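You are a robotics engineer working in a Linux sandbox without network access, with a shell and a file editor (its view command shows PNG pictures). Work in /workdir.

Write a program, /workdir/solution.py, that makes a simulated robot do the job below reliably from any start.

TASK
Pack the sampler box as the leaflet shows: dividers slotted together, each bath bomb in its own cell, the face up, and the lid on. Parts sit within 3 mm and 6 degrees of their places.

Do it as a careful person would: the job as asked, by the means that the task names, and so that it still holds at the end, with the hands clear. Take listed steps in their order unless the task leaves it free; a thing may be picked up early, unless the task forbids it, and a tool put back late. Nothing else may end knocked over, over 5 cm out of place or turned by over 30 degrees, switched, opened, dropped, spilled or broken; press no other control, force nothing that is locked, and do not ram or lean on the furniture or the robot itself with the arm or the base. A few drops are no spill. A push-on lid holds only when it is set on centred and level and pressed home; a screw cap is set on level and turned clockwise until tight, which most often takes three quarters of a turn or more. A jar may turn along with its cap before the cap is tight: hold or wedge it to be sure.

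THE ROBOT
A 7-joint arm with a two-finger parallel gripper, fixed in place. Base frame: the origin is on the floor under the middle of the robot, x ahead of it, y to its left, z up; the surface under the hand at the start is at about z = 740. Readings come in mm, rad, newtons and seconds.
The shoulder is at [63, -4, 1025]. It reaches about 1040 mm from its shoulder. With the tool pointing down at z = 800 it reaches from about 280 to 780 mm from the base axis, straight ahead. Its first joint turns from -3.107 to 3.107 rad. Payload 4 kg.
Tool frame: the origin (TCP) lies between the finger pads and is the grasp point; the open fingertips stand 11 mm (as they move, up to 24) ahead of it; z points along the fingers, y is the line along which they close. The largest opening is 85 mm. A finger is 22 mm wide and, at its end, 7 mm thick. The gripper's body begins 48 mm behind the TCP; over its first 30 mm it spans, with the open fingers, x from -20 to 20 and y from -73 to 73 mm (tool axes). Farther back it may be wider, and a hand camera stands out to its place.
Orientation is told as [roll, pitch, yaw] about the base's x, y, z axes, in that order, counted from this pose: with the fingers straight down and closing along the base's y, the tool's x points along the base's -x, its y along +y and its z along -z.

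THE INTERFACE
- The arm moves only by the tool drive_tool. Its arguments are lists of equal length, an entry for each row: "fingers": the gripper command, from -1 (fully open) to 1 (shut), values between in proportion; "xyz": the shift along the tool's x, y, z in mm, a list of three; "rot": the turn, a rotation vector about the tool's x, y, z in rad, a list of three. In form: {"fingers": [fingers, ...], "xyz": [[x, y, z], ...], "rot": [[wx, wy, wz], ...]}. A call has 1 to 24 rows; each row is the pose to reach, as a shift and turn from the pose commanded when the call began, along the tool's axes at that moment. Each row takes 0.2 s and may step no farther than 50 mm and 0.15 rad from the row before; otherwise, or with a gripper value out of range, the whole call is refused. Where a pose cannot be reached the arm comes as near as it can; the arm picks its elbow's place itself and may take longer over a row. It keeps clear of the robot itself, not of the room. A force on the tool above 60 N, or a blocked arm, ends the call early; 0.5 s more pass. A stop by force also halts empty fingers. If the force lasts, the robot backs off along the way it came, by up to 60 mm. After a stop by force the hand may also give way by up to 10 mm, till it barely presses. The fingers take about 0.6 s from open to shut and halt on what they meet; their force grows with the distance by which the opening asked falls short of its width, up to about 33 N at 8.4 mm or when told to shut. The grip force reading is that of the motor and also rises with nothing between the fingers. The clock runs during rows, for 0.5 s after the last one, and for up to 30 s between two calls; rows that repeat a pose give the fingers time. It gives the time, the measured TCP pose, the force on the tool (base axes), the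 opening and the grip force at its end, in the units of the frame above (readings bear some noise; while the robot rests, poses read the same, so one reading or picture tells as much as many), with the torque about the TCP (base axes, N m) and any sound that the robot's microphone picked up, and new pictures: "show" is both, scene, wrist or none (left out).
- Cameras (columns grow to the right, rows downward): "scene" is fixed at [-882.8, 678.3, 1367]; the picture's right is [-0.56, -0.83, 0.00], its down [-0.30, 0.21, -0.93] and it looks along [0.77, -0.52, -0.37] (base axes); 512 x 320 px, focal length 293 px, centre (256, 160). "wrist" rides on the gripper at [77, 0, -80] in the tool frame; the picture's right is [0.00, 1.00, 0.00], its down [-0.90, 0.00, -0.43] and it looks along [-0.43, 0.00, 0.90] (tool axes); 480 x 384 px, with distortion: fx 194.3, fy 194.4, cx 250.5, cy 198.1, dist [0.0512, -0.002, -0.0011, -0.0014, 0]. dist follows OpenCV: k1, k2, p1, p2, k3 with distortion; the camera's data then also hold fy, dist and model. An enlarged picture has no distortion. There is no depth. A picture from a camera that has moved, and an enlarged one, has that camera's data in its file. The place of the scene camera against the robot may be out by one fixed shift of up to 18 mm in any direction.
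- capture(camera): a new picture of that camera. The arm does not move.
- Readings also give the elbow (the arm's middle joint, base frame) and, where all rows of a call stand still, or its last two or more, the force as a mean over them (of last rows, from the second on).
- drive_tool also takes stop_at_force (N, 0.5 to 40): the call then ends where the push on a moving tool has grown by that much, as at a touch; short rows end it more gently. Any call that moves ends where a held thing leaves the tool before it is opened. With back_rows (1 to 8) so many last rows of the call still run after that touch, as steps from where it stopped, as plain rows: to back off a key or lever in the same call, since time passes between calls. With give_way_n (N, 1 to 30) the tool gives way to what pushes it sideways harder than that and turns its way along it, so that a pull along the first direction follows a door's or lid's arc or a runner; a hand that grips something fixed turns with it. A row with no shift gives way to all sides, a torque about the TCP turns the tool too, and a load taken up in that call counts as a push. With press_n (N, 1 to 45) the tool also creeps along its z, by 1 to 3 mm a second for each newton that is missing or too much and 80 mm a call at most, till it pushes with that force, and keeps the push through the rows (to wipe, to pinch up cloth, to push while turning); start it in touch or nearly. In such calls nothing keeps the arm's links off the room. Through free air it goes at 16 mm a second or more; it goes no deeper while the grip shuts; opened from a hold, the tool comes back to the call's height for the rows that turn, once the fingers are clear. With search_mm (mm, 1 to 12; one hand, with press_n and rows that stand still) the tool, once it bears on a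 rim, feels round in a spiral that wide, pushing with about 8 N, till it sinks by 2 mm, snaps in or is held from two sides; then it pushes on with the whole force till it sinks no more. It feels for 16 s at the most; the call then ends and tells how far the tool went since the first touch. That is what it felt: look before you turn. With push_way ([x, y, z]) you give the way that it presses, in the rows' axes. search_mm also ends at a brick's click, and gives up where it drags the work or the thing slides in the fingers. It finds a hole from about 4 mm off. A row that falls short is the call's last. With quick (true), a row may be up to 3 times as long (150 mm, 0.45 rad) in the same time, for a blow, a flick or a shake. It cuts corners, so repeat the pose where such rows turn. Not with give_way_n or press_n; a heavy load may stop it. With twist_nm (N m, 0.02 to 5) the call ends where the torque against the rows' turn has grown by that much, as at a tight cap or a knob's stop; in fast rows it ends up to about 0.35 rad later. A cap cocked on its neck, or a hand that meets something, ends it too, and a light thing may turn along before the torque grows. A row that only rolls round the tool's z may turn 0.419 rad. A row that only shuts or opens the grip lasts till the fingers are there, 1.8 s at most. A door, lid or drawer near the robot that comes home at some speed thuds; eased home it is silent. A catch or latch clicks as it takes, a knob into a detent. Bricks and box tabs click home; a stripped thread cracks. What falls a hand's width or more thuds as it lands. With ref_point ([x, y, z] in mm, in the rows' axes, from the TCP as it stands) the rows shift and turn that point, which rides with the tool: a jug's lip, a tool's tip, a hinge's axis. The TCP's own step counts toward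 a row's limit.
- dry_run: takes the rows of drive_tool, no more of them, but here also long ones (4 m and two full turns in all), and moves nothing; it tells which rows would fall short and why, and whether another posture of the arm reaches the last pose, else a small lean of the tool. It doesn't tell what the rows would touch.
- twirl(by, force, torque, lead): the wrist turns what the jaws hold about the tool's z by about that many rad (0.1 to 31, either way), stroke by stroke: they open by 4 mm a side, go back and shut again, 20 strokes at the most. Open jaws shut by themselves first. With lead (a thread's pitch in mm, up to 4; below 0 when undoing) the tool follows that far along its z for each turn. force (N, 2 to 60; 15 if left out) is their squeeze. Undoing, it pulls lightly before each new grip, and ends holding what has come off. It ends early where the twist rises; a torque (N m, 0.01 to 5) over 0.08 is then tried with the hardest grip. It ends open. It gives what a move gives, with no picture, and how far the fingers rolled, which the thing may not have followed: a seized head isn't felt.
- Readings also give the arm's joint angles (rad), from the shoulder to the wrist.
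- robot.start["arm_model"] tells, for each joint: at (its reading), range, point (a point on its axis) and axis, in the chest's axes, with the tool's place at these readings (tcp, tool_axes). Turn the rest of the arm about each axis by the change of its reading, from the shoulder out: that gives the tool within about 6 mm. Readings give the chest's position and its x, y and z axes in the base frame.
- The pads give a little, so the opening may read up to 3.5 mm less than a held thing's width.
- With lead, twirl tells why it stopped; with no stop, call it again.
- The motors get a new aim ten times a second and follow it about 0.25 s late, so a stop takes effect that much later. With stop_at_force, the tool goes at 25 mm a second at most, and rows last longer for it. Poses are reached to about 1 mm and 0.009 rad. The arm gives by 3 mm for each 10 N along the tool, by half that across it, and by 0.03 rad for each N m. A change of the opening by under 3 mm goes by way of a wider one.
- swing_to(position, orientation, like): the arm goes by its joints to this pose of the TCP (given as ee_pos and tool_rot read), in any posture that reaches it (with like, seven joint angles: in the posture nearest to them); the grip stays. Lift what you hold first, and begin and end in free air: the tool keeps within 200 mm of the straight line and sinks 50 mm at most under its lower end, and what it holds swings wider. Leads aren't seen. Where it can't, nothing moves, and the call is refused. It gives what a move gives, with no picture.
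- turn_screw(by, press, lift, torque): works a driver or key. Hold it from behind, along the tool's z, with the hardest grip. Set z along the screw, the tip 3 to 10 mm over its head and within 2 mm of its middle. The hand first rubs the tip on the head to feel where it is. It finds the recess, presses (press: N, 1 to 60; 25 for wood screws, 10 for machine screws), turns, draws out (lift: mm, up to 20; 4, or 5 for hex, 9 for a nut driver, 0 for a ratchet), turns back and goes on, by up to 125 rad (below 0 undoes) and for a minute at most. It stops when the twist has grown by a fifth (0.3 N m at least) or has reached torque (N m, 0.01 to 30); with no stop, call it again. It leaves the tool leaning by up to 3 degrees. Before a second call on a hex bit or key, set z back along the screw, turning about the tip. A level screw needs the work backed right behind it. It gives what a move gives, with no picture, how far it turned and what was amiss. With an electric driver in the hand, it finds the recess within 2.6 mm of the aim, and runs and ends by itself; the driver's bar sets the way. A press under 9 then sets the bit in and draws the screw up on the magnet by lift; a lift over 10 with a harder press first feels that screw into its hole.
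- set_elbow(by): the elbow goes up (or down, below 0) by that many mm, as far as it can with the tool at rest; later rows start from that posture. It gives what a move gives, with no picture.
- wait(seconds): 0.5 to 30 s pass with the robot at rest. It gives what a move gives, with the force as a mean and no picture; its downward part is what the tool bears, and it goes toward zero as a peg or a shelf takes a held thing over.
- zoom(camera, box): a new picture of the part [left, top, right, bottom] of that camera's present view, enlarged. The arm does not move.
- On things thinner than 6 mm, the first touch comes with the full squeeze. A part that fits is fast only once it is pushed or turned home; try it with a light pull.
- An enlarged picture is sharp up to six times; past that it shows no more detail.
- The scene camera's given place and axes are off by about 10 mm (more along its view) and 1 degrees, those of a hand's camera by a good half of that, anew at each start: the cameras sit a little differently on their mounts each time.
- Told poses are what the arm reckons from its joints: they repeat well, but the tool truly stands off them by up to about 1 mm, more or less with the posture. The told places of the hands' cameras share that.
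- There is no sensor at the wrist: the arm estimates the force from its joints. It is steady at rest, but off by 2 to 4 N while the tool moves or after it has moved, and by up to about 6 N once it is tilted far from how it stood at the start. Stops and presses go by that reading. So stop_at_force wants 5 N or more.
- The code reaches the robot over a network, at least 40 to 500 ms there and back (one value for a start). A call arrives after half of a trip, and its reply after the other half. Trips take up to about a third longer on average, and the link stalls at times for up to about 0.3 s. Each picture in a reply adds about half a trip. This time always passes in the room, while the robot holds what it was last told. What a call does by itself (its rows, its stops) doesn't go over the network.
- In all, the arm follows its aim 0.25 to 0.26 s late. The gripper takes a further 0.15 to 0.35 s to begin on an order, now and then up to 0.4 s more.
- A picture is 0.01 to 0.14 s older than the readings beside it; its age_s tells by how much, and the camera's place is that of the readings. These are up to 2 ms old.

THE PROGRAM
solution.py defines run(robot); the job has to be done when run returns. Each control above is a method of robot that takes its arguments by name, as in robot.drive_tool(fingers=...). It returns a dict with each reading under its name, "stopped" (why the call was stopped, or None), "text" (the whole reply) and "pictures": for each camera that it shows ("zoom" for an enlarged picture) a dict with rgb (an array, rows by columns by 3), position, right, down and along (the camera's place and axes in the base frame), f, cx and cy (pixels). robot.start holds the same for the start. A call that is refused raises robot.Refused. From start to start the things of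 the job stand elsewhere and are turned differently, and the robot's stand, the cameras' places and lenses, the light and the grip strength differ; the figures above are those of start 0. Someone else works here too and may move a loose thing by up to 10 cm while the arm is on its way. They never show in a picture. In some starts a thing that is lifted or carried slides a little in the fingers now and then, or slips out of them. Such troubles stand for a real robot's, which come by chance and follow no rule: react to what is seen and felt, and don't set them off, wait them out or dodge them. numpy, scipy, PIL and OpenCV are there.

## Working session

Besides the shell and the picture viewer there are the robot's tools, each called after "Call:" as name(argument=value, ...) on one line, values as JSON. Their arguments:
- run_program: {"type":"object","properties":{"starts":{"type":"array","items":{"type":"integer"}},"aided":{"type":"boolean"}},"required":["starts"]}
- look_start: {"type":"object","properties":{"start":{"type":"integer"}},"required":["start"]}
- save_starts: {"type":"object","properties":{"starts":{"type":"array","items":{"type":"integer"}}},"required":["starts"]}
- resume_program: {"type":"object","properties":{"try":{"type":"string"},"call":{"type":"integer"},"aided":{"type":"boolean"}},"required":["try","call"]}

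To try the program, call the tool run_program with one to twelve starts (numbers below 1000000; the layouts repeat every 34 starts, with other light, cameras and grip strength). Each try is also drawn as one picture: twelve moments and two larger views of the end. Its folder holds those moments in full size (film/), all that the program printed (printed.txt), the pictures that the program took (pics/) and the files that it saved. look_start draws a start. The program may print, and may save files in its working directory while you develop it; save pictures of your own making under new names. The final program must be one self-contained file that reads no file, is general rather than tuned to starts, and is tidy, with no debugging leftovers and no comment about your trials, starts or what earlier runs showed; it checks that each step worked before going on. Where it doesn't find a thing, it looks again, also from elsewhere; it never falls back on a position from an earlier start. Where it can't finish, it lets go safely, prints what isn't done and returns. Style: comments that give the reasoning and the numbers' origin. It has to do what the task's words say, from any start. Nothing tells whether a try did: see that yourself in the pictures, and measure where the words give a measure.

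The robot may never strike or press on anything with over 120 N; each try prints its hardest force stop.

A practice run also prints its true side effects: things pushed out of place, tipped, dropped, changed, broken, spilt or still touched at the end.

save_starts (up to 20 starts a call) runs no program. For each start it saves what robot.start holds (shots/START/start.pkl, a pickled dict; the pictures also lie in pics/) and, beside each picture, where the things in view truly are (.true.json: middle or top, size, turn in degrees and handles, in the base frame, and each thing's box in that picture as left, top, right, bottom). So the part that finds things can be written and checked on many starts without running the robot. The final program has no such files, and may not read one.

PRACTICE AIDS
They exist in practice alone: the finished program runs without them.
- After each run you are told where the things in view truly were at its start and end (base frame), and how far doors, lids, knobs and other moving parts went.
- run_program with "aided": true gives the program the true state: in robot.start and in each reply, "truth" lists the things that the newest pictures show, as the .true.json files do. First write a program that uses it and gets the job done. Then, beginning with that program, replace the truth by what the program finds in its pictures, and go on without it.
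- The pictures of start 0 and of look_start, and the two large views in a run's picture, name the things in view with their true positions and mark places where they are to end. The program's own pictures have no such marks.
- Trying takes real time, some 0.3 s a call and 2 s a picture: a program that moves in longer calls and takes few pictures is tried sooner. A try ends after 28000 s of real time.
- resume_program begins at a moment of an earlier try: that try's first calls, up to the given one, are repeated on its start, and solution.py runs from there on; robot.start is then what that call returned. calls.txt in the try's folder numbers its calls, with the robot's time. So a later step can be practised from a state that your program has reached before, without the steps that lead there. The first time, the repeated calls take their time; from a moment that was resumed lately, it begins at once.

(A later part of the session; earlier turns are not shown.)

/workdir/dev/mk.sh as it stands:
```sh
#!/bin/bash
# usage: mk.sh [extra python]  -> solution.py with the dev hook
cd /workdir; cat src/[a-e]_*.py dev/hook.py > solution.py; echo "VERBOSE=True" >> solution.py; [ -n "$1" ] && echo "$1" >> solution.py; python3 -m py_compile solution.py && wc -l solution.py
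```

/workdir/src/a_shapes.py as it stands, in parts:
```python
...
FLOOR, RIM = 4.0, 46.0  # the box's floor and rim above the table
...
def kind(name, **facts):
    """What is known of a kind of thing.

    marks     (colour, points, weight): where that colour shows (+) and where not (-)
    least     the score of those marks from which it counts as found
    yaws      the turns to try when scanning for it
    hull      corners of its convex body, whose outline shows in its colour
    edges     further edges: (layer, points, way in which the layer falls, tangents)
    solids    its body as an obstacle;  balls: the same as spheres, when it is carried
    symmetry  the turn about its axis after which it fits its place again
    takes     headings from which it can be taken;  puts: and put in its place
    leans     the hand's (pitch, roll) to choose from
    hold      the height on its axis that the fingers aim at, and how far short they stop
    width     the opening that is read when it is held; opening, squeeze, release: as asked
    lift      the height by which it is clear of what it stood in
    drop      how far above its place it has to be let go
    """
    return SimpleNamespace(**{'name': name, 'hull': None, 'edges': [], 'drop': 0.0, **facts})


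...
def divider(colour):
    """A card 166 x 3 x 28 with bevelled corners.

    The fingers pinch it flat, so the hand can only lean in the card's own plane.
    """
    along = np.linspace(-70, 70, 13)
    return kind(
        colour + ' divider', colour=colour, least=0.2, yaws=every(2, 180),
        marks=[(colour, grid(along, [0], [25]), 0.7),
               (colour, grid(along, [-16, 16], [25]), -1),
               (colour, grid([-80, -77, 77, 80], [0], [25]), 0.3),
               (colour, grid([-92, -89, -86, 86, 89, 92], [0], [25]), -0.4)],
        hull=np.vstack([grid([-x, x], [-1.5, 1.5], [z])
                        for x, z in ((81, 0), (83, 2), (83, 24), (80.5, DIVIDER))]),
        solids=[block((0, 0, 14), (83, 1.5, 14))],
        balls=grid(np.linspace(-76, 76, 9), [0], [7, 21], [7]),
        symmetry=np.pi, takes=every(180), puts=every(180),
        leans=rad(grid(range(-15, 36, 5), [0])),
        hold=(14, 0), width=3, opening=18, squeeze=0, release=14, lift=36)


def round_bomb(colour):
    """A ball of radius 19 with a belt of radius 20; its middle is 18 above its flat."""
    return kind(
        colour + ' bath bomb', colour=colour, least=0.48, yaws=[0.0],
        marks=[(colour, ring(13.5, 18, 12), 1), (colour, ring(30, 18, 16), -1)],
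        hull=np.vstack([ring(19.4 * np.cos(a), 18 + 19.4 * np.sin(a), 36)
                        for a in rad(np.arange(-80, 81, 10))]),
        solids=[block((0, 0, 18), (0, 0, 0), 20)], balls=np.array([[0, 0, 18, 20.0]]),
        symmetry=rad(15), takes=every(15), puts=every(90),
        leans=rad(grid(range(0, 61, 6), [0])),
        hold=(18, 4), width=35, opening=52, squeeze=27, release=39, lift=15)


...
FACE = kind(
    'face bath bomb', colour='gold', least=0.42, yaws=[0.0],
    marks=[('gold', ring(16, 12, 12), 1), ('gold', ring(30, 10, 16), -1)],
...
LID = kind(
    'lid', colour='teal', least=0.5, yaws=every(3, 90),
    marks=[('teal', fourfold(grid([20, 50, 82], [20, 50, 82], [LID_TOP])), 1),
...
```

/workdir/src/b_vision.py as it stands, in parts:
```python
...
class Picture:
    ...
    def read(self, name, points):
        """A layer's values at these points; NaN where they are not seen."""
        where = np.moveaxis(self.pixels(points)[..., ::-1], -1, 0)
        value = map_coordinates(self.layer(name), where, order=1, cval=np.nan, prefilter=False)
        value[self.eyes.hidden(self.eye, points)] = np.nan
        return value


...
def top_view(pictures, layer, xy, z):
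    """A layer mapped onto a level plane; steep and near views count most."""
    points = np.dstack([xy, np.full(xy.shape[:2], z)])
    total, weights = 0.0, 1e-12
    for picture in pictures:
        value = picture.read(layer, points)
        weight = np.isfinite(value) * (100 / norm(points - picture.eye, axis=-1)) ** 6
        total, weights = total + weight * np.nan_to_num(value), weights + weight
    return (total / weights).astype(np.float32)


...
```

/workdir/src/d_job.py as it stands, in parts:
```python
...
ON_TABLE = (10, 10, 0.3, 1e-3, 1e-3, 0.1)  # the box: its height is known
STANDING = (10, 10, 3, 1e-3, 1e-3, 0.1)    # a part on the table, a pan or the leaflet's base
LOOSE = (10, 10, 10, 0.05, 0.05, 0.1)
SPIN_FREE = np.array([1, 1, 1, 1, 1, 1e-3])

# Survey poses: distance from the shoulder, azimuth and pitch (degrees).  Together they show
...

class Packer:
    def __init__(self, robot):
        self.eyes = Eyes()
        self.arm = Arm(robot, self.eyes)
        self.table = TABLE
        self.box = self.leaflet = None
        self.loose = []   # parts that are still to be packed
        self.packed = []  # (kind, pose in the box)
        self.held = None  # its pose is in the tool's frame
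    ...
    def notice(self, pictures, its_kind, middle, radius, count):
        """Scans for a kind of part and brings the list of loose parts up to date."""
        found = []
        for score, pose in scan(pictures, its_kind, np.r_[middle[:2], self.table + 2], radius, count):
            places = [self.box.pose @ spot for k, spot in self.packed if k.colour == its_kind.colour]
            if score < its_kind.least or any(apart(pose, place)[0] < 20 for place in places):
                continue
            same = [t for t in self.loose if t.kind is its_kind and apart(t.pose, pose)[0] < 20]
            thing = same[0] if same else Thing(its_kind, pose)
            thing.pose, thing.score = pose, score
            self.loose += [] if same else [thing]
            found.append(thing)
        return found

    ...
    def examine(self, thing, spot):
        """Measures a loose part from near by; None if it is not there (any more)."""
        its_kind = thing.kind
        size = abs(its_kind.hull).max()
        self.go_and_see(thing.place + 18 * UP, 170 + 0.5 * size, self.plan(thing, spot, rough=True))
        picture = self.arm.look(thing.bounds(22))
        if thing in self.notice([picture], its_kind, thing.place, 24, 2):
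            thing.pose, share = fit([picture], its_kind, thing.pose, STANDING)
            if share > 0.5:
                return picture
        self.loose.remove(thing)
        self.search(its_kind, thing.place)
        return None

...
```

View /workdir/pics/m.png

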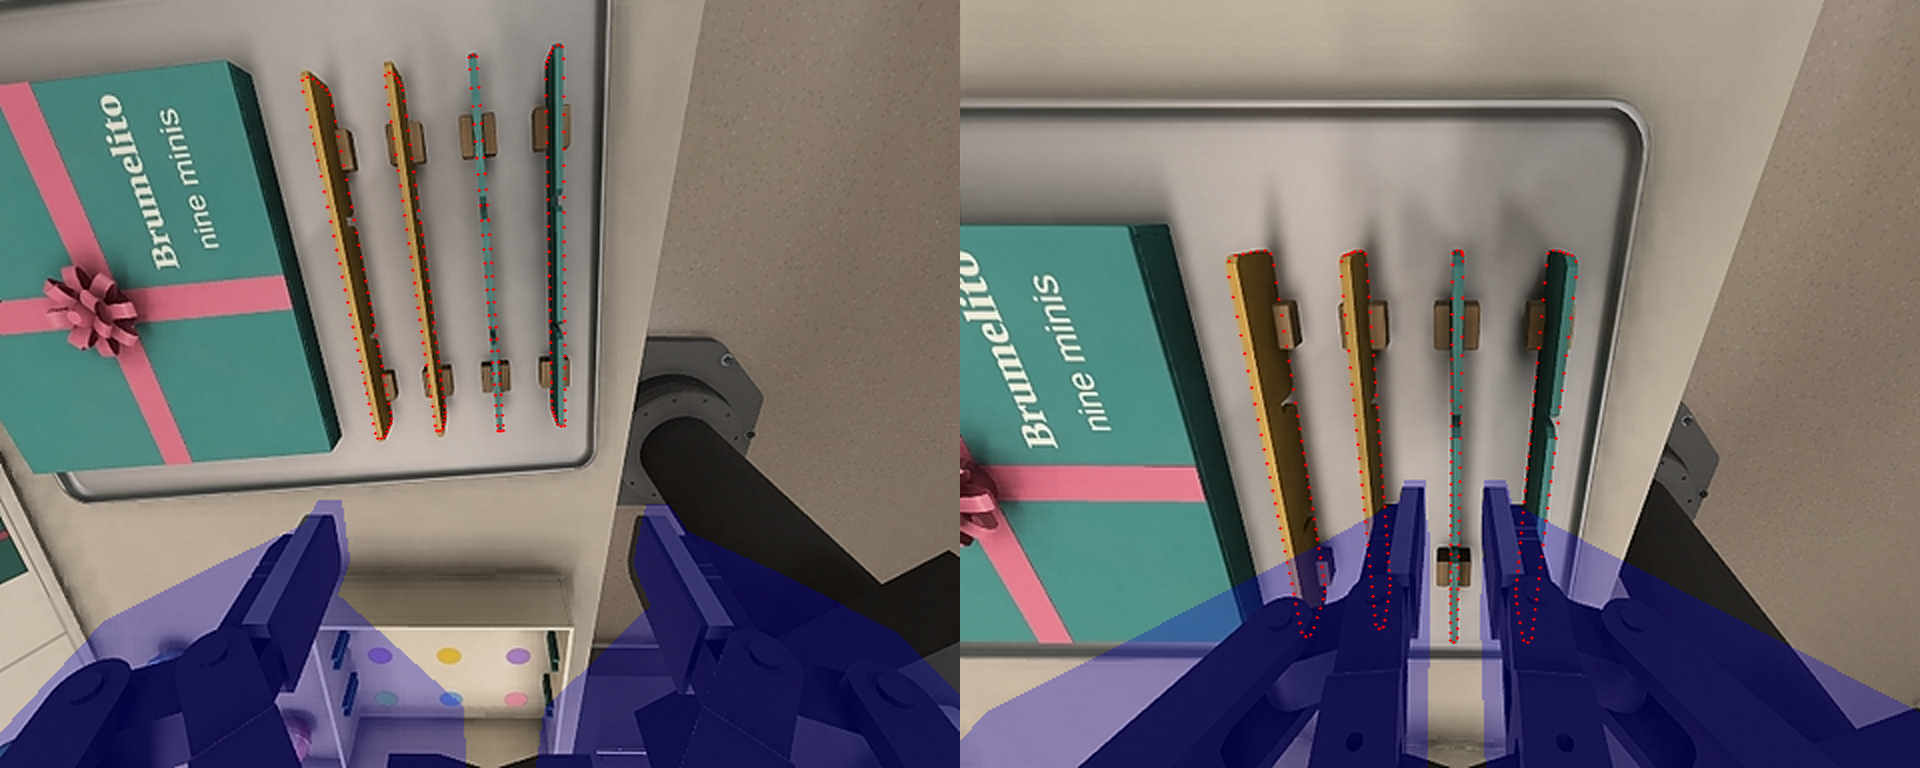

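```bash
cd /workdir; python3 - <<'E'
s=open('src/b_vision.py').read()
s=s.replace("""    return (total / weights).astype(np.float32)
""","""    view = (total / weights).astype(np.float32)
    return 0.8 * view + 0.2 * cv2.GaussianBlur(view, (0, 0), 2)  # so that a match peaks in its middle
""")
open('src/b_vision.py','w').write(s)
s=open('src/a_shapes.py').read()
s=s.replace("colour=colour, least=0.2,","colour=colour, least=0.18, rest=(FLOOR, 0.5),").replace("colour=colour, least=0.48,","colour=colour, least=0.45, rest=(2, 3),").replace("colour='gold', least=0.42,","colour='gold', least=0.4, rest=(2, 3),").replace("colour='teal', least=0.5,","colour='teal', least=0.5, rest=(FLOOR, 2),")
s=s.replace("""    yaws      the turns""","""    rest      how high above the table it stands at first (pans: 4), and the doubt of that
    yaws      the turns""")
open('src/a_shapes.py','w').write(s)
s=open('src/d_job.py').read()
s=s.replace("self.table + 2], radius","self.table + its_kind.rest[0]], radius")
s=s.replace("STANDING = (10, 10, 3, 1e-3, 1e-3, 0.1)    # a part on the table, a pan or the leaflet's base\n","").replace("SPIN_FREE = np.array([1, 1, 1, 1, 1, 1e-3])\n","")
s=s.replace("class Packer:",'''def standing(its_kind):
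    """The doubt for a part that stands upright; a bath bomb's outline tells nothing of its turn."""
    return 10, 10, its_kind.rest[1], 1e-3, 1e-3, 0.1 if len(its_kind.yaws) > 1 else 1e-3


class Packer:''').replace("thing.pose, STANDING","thing.pose, standing(its_kind)")
open('src/d_job.py','w').write(s)
E
dev/mk.sh
```

```text
1249 solution.py
```

Call:
run_program(starts=[5], aided=true)

```text
start 5: the program ran to its end; ended at 289 s after 146 calls; force stops 0; side effects: none; picture: runs/013_start5/film.png
truly, at the start (base frame, mm): sampler box middle [438.0, 228.0, 763.0], turned 46.0 degrees; card divider middle [614.0, -31.0, 758.0], turned -40.0 degrees; card divider middle [635.0, -6.0, 758.0], turned -40.0 degrees; card divider middle [656.0, 19.0, 758.0], turned -40.0 degrees; card divider middle [677.0, 45.0, 758.0], turned -40.0 degrees; mini bath bomb middle [470.0, 404.0, 758.0], turned 98.0 degrees; mini bath bomb middle [486.0, 631.0, 758.0], turned -14.0 degrees; mini bath bomb middle [541.0, 440.0, 758.0], turned 144.0 degrees; mini bath bomb middle [301.0, 272.0, 758.0], turned 143.0 degrees; mini face bath bomb middle [179.0, 365.0, 751.0], turned -13.0 degrees; mini bath bomb middle [165.0, 641.0, 758.0], turned 24.0 degrees; mini bath bomb middle [80.0, 590.0, 758.0], turned -113.0 degrees; mini bath bomb middle [591.0, 395.0, 758.0], turned 52.0 degrees; mini bath bomb middle [243.0, 409.0, 762.0], turned 144.0 degrees; sampler lid middle [755.0, 140.0, 765.0], turned -40.0 degrees; divider pan middle [707.0, 82.0, 747.0], turned -40.0 degrees
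truly, at the end (base frame, mm): sampler box middle [431.0, 230.0, 763.0], turned 45.0 degrees; card divider middle [451.0, 210.0, 758.0], turned 45.0 degrees; card divider middle [411.0, 251.0, 758.0], turned 45.0 degrees; card divider middle [412.0, 210.0, 758.0], turned -45.0 degrees; card divider middle [451.0, 250.0, 758.0], turned -45.0 degrees; mini bath bomb middle [470.0, 404.0, 758.0], turned 98.0 degrees; mini bath bomb middle [486.0, 631.0, 758.0], turned -14.0 degrees; mini bath bomb middle [541.0, 440.0, 758.0], turned 144.0 degrees; mini bath bomb middle [301.0, 272.0, 758.0], turned 143.0 degrees; mini face bath bomb middle [179.0, 365.0, 751.0], turned -13.0 degrees; mini bath bomb middle [165.0, 641.0, 758.0], turned 24.0 degrees; mini bath bomb middle [80.0, 590.0, 758.0], turned -113.0 degrees; mini bath bomb middle [591.0, 395.0, 758.0], turned 52.0 degrees; mini bath bomb middle [356.0, 229.0, 762.0], turned 130.0 degrees; sampler lid middle [755.0, 140.0, 765.0], turned -40.0 degrees; bath bomb pan middle [296.0, 487.0, 745.0], turned -45.0 degrees
t 0
    [131] pick fit pink bath bomb (356.5 230.3 743.5|0.0 t0.0) moved [-0.1  0.7 -5.4] share 0.67 err [-0.5  1.3 -0.5] yaw 130.0 tilt 0
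      [132] stopped in row 8: the force on the tool changed by as much a  [356.8, 229.5, 803.9] [-3.9, -1.2, 0.9] 52.8
pink bath bomb: the fingers met something on the way to it
      [136]  [('out of reach, approached as far as the arm can', 'row 1')] [357.2, 162.6, 857.9] [-1.6, -0.8, 0.5] 60.8
    [137] examine fit pink bath bomb (355.3 229.4 748.8|0.0 t0.0) moved [-1.2  5.1  7.1] share 1.00 err [-0.7  0.4  4.8] yaw 130.0 tilt 0
pink bath bomb: the hand finds no room for it
    [141] examine fit pink bath bomb (355.3 229.3 748.8|-0.0 t0.0) moved [3.  2.9 7.1] share 1.00 err [-0.7  0.3  4.8] yaw 130.0 tilt 0
pink bath bomb: the hand finds no room for it
    [145] examine fit pink bath bomb (355.3 229.1 748.9|-0.0 t0.0) moved [3.  2.8 7.3] share 1.00 err [-0.7  0.1  4.9] yaw 130.0 tilt 0
pink bath bomb: the hand finds no room for it
Traceback (most recent call last):
  File "solution.py", line 1242, in run
    try: _run(_R)
         ~~~~^^^^
  File "solution.py", line 1193, in run
    if not packer.attempt(its_kind.name, packer.pack, its_kind, spot):
           ~~~~~~~~~~~~~~^^^^^^^^^^^^^^^^^^^^^^^^^^^^^^^^^^^^^^^^^^^^
  File "solution.py", line 1181, in attempt
    self.recover()
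    ~~~~~~~~~~~~^^
  File "solution.py", line 1168, in recover
    arm.grip(max(arm.asked, arm.gap + 8))
    ~~~~~~~~^^^^^^^^^^^^^^^^^^^^^^^^^^^^^
  File "solution.py", line 655, in grip
    self.drive(np.tile(np.eye(4), (4, 1, 1)))
    ~~~~~~~~~~^^^^^^^^^^^^^^^^^^^^^^^^^^^^^^^
  File "solution.py", line 629, in drive
    self.reply = self.robot.drive_tool(
                 ~~~~~~~~~~~~~~~~~~~~~^
  File "solution.py", line 1208, in call
    r=getattr(s._r,name)(**kw); s.log.append((name,kw,r)); s.clock=r.get('clock',s.clock)
Refused: -1.0094117647058827 is not a number from -1 to 1

calls 146 pictures 39 clock 288.4 cpu 13
```

```bash
cd /workdir; ls; wc -l src/*; cat dev/mk.sh; cat dev/hook.py; cat dev/lib.py
```

```text
__pycache__
dev
pics
runs
shots
solution.py
src
start0
  328 src/a_shapes.py
  230 src/b_vision.py
  202 src/c_arm.py
  436 src/d_job.py
 1196 total
#!/bin/bash
# usage: mk.sh [extra python]  -> solution.py with the dev hook
cd /workdir; cat src/[a-e]_*.py dev/hook.py > solution.py; echo "VERBOSE=True" >> solution.py; [ -n "$1" ] && echo "$1" >> solution.py; python3 -m py_compile solution.py && wc -l solution.py


# ======== dev hook ========
import pickle, time as _time, traceback
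def _show(pose): return '(%.1f %.1f %.1f|%.1f t%.1f)'%(*pose[:3,3],np.degrees(yaw_of(pose)),np.degrees(tilt_of(pose)))
class _Rec:
    def __init__(s,r):
        s._r=r; s.start=r.start; s.Refused=r.Refused; s.n=0; s.log=[('start',{},r.start)]; s.truth=r.start.get('truth',[]); s.clock=0
    def __getattr__(s,name):
        def call(**kw):
            s.n+=1
            r=getattr(s._r,name)(**kw); s.log.append((name,kw,r)); s.clock=r.get('clock',s.clock)
            if r.get('pictures'): s.truth=r.get('truth',[])
            snd=[(k,v) for k,v in r.items() if 'sound' in k or 'hear' in k or 'reach' in k]
            if r.get('stopped') or snd: print('      [%d] %s'%(s.n,(r.get('stopped') or '')[:60]),snd or '',r.get('ee_pos'),r.get('force'),r.get('finger_gap'))
            return r
        return call
_R=None
_NAMES={'box':'sampler box','lid':'sampler lid','face':'mini face bath bomb','leaflet':'sampler leaflet'}
def _true(k,pose):
    n=_NAMES.get(k.name.split()[0],'card divider' if 'divider' in k.name else 'mini bath bomb')
    T=[t for t in _R.truth if t['name']==n]
    if not T: return ''
    c=apply(pose,UP*{'sampler box':23,'sampler lid':21.5,'card divider':14,'mini bath bomb':18}.get(n,10.5)); t=min(T,key=lambda t:norm(c-t['centre']))
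    return 'err %s yaw %s tilt %s'%((c-t['centre']).round(1),t.get('yaw'),t.get('tilt'))
_fit=fit
def fit(pictures,k,pose,doubt,*a):
    p,sh=_fit(pictures,k,pose,doubt,*a)
    if VERBOSE: print('    [%d] %s fit %s %s moved %s share %.2f %s'%(_R.n,traceback.extract_stack()[-2].name,k.name,_show(p),(inv(pose)@p)[:3,3].round(1),sh,_true(k,p)))
    return p,sh
def _wrap(cls,name,after):
    f=getattr(cls,name)
    def g(s,*a,**k):
        r=f(s,*a,**k); after(s,r,*a); return r
    setattr(cls,name,g)
def _hand(T): return '(%.0f %.0f %.0f h%.0f p%.0f r%.0f)'%(*T[:3,3],*np.degrees(Rotation.from_matrix(T[:3,:3]*[1,-1,-1]).as_euler('ZYX')*[1,-1,1]))
_wrap(Packer,'get_bearings',lambda s,r:print('bearings t=%.0f mount'%_R.clock,s.eyes.mount[:3,3].round(1),'box',_show(s.box.pose),'leaflet',s.leaflet and _show(s.leaflet.pose),[(t.kind.name[:4],round(t.score,2),*t.place[:2].round().astype(int).tolist()) for t in s.loose]))
_wrap(Packer,'pick',lambda s,r,*a:print('  [%d] picked'%_R.n,s.held.kind.name,_hand(s.arm.pose),'gap',s.arm.gap,'q3 %.2f'%s.arm.reply['joint angles'][2]))
_wrap(Packer,'put',lambda s,r,*a:print('  [%d] put'%_R.n,_hand(s.arm.pose),'q3 %.2f'%s.arm.reply['joint angles'][2]))
_wrap(Packer,'press',lambda s,r,*a:print('  pressed %.1f'%r))
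_wrap(Packer,'pack',lambda s,r,*a:print('[%d] t=%.0f PACKED'%(_R.n,_R.clock),a[0].name))
_run=run
def run(robot):
    global _R
    _R=_Rec(robot); t0=_time.process_time()
    try: _run(_R)
    except Exception: print(traceback.format_exc()[-1500:])
    print('calls',_R.n,'pictures',sum(1 for l in _R.log if l[2].get('pictures')),'clock',_R.clock,'cpu %.0f'%(_time.process_time()-t0))
    for l in _R.log:
        for p in (l[2].get('pictures') or {}).values():
            if l[0]!='start' : p['rgb']=cv2.imencode('.png',p['rgb'])[1]
    pickle.dump(_R.log,open('log.pkl','wb'))
import sys,pickle,glob,os,time
src=''.join(open(f).read() for f in sorted(glob.glob('/workdir/src/[a-e]_*.py')))
exec(compile(src,'/tmp/joined.py','exec')); open('/tmp/joined.py','w').write(src)
def told_hand(last):
    T=frame(last['ee_pos']); T[:3,:3]=Rotation.from_euler('xyz',last['tool_rot']).as_matrix()*[-1,1,-1]; return T
_s=pickle.load(open('/workdir/shots/5/start.pkl','rb')); SEAT=inv(told_hand(_s))@camera_pose(_s['pictures']['wrist'])
def oldpic(eyes,d,n,gap=85):
    v=pickle.load(open(f'/workdir/runs/{d}/{n}.pkl','rb')); p=Picture(eyes,v['pic'],camera_pose(v['pic'])@inv(SEAT),gap); p.truth=v['last'].get('truth',[]); return p
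def draw(p,things=(),scale=2,mask=True,edges=True,pts=None):
    im=p.data['rgb'][:,:,::-1].copy()
    if mask: im[p.fingers()]=(im[p.fingers()]*.7+[60,0,0]).astype(np.uint8)
    im=cv2.resize(im,None,fx=scale,fy=scale,interpolation=cv2.INTER_CUBIC)
    def dot(P,c):
        for q in (p.pixels(P)+.5)*scale-.5: cv2.circle(im,tuple(int(round(v*16)) for v in q),16,c,-1,cv2.LINE_AA,4)
    for k,pose in things:
        for e in k.edges: dot(apply(pose,e[1]),(0,0,255))
        if k.hull is not None: dot(outline(p,apply(pose,k.hull))[0],(0,0,255))
        if k is LEAFLET:
            for T,h,r in k.solids: dot(apply(pose@T,grid([-1,-.5,0,.5,1],[-1,1],[-1,1])*h),(255,0,0))
    if pts is not None: dot(pts,(0,255,0))
    return im
def sheet(ims,cols,name='m'):
    h=max(i.shape[0] for i in ims); w=max(i.shape[1] for i in ims)
    ims=[cv2.copyMakeBorder(i,0,h-i.shape[0],0,w-i.shape[1],0) for i in ims]
    while len(ims)%cols: ims.append(np.zeros_like(ims[0]))
    cv2.imwrite(f'/workdir/pics/{name}.png',np.vstack([np.hstack(ims[i:i+cols]) for i in range(0,len(ims),cols)]))
def show(pose): return '(%.1f %.1f %.1f | %.1f tilt %.1f)'%(*pose[:3,3],np.degrees(yaw_of(pose)),np.degrees(tilt_of(pose)))
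def loadlog(d):
    L=pickle.load(open(f'/workdir/runs/{d}/log.pkl','rb'))
    for l in L[1:]:
        for p in (l[2].get('pictures') or {}).values(): p['rgb']=cv2.imdecode(p['rgb'],1)
    return L
def logpic(L,n,eyes):
    last=[l[2] for l in L[:n+1] if 'ee_pos' in l[2]][-1]; r=L[n][2]
    p=Picture(eyes,list(r['pictures'].values())[-1],told_pose(last),last['finger_gap']); p.truth=r.get('truth',[]); return p
```

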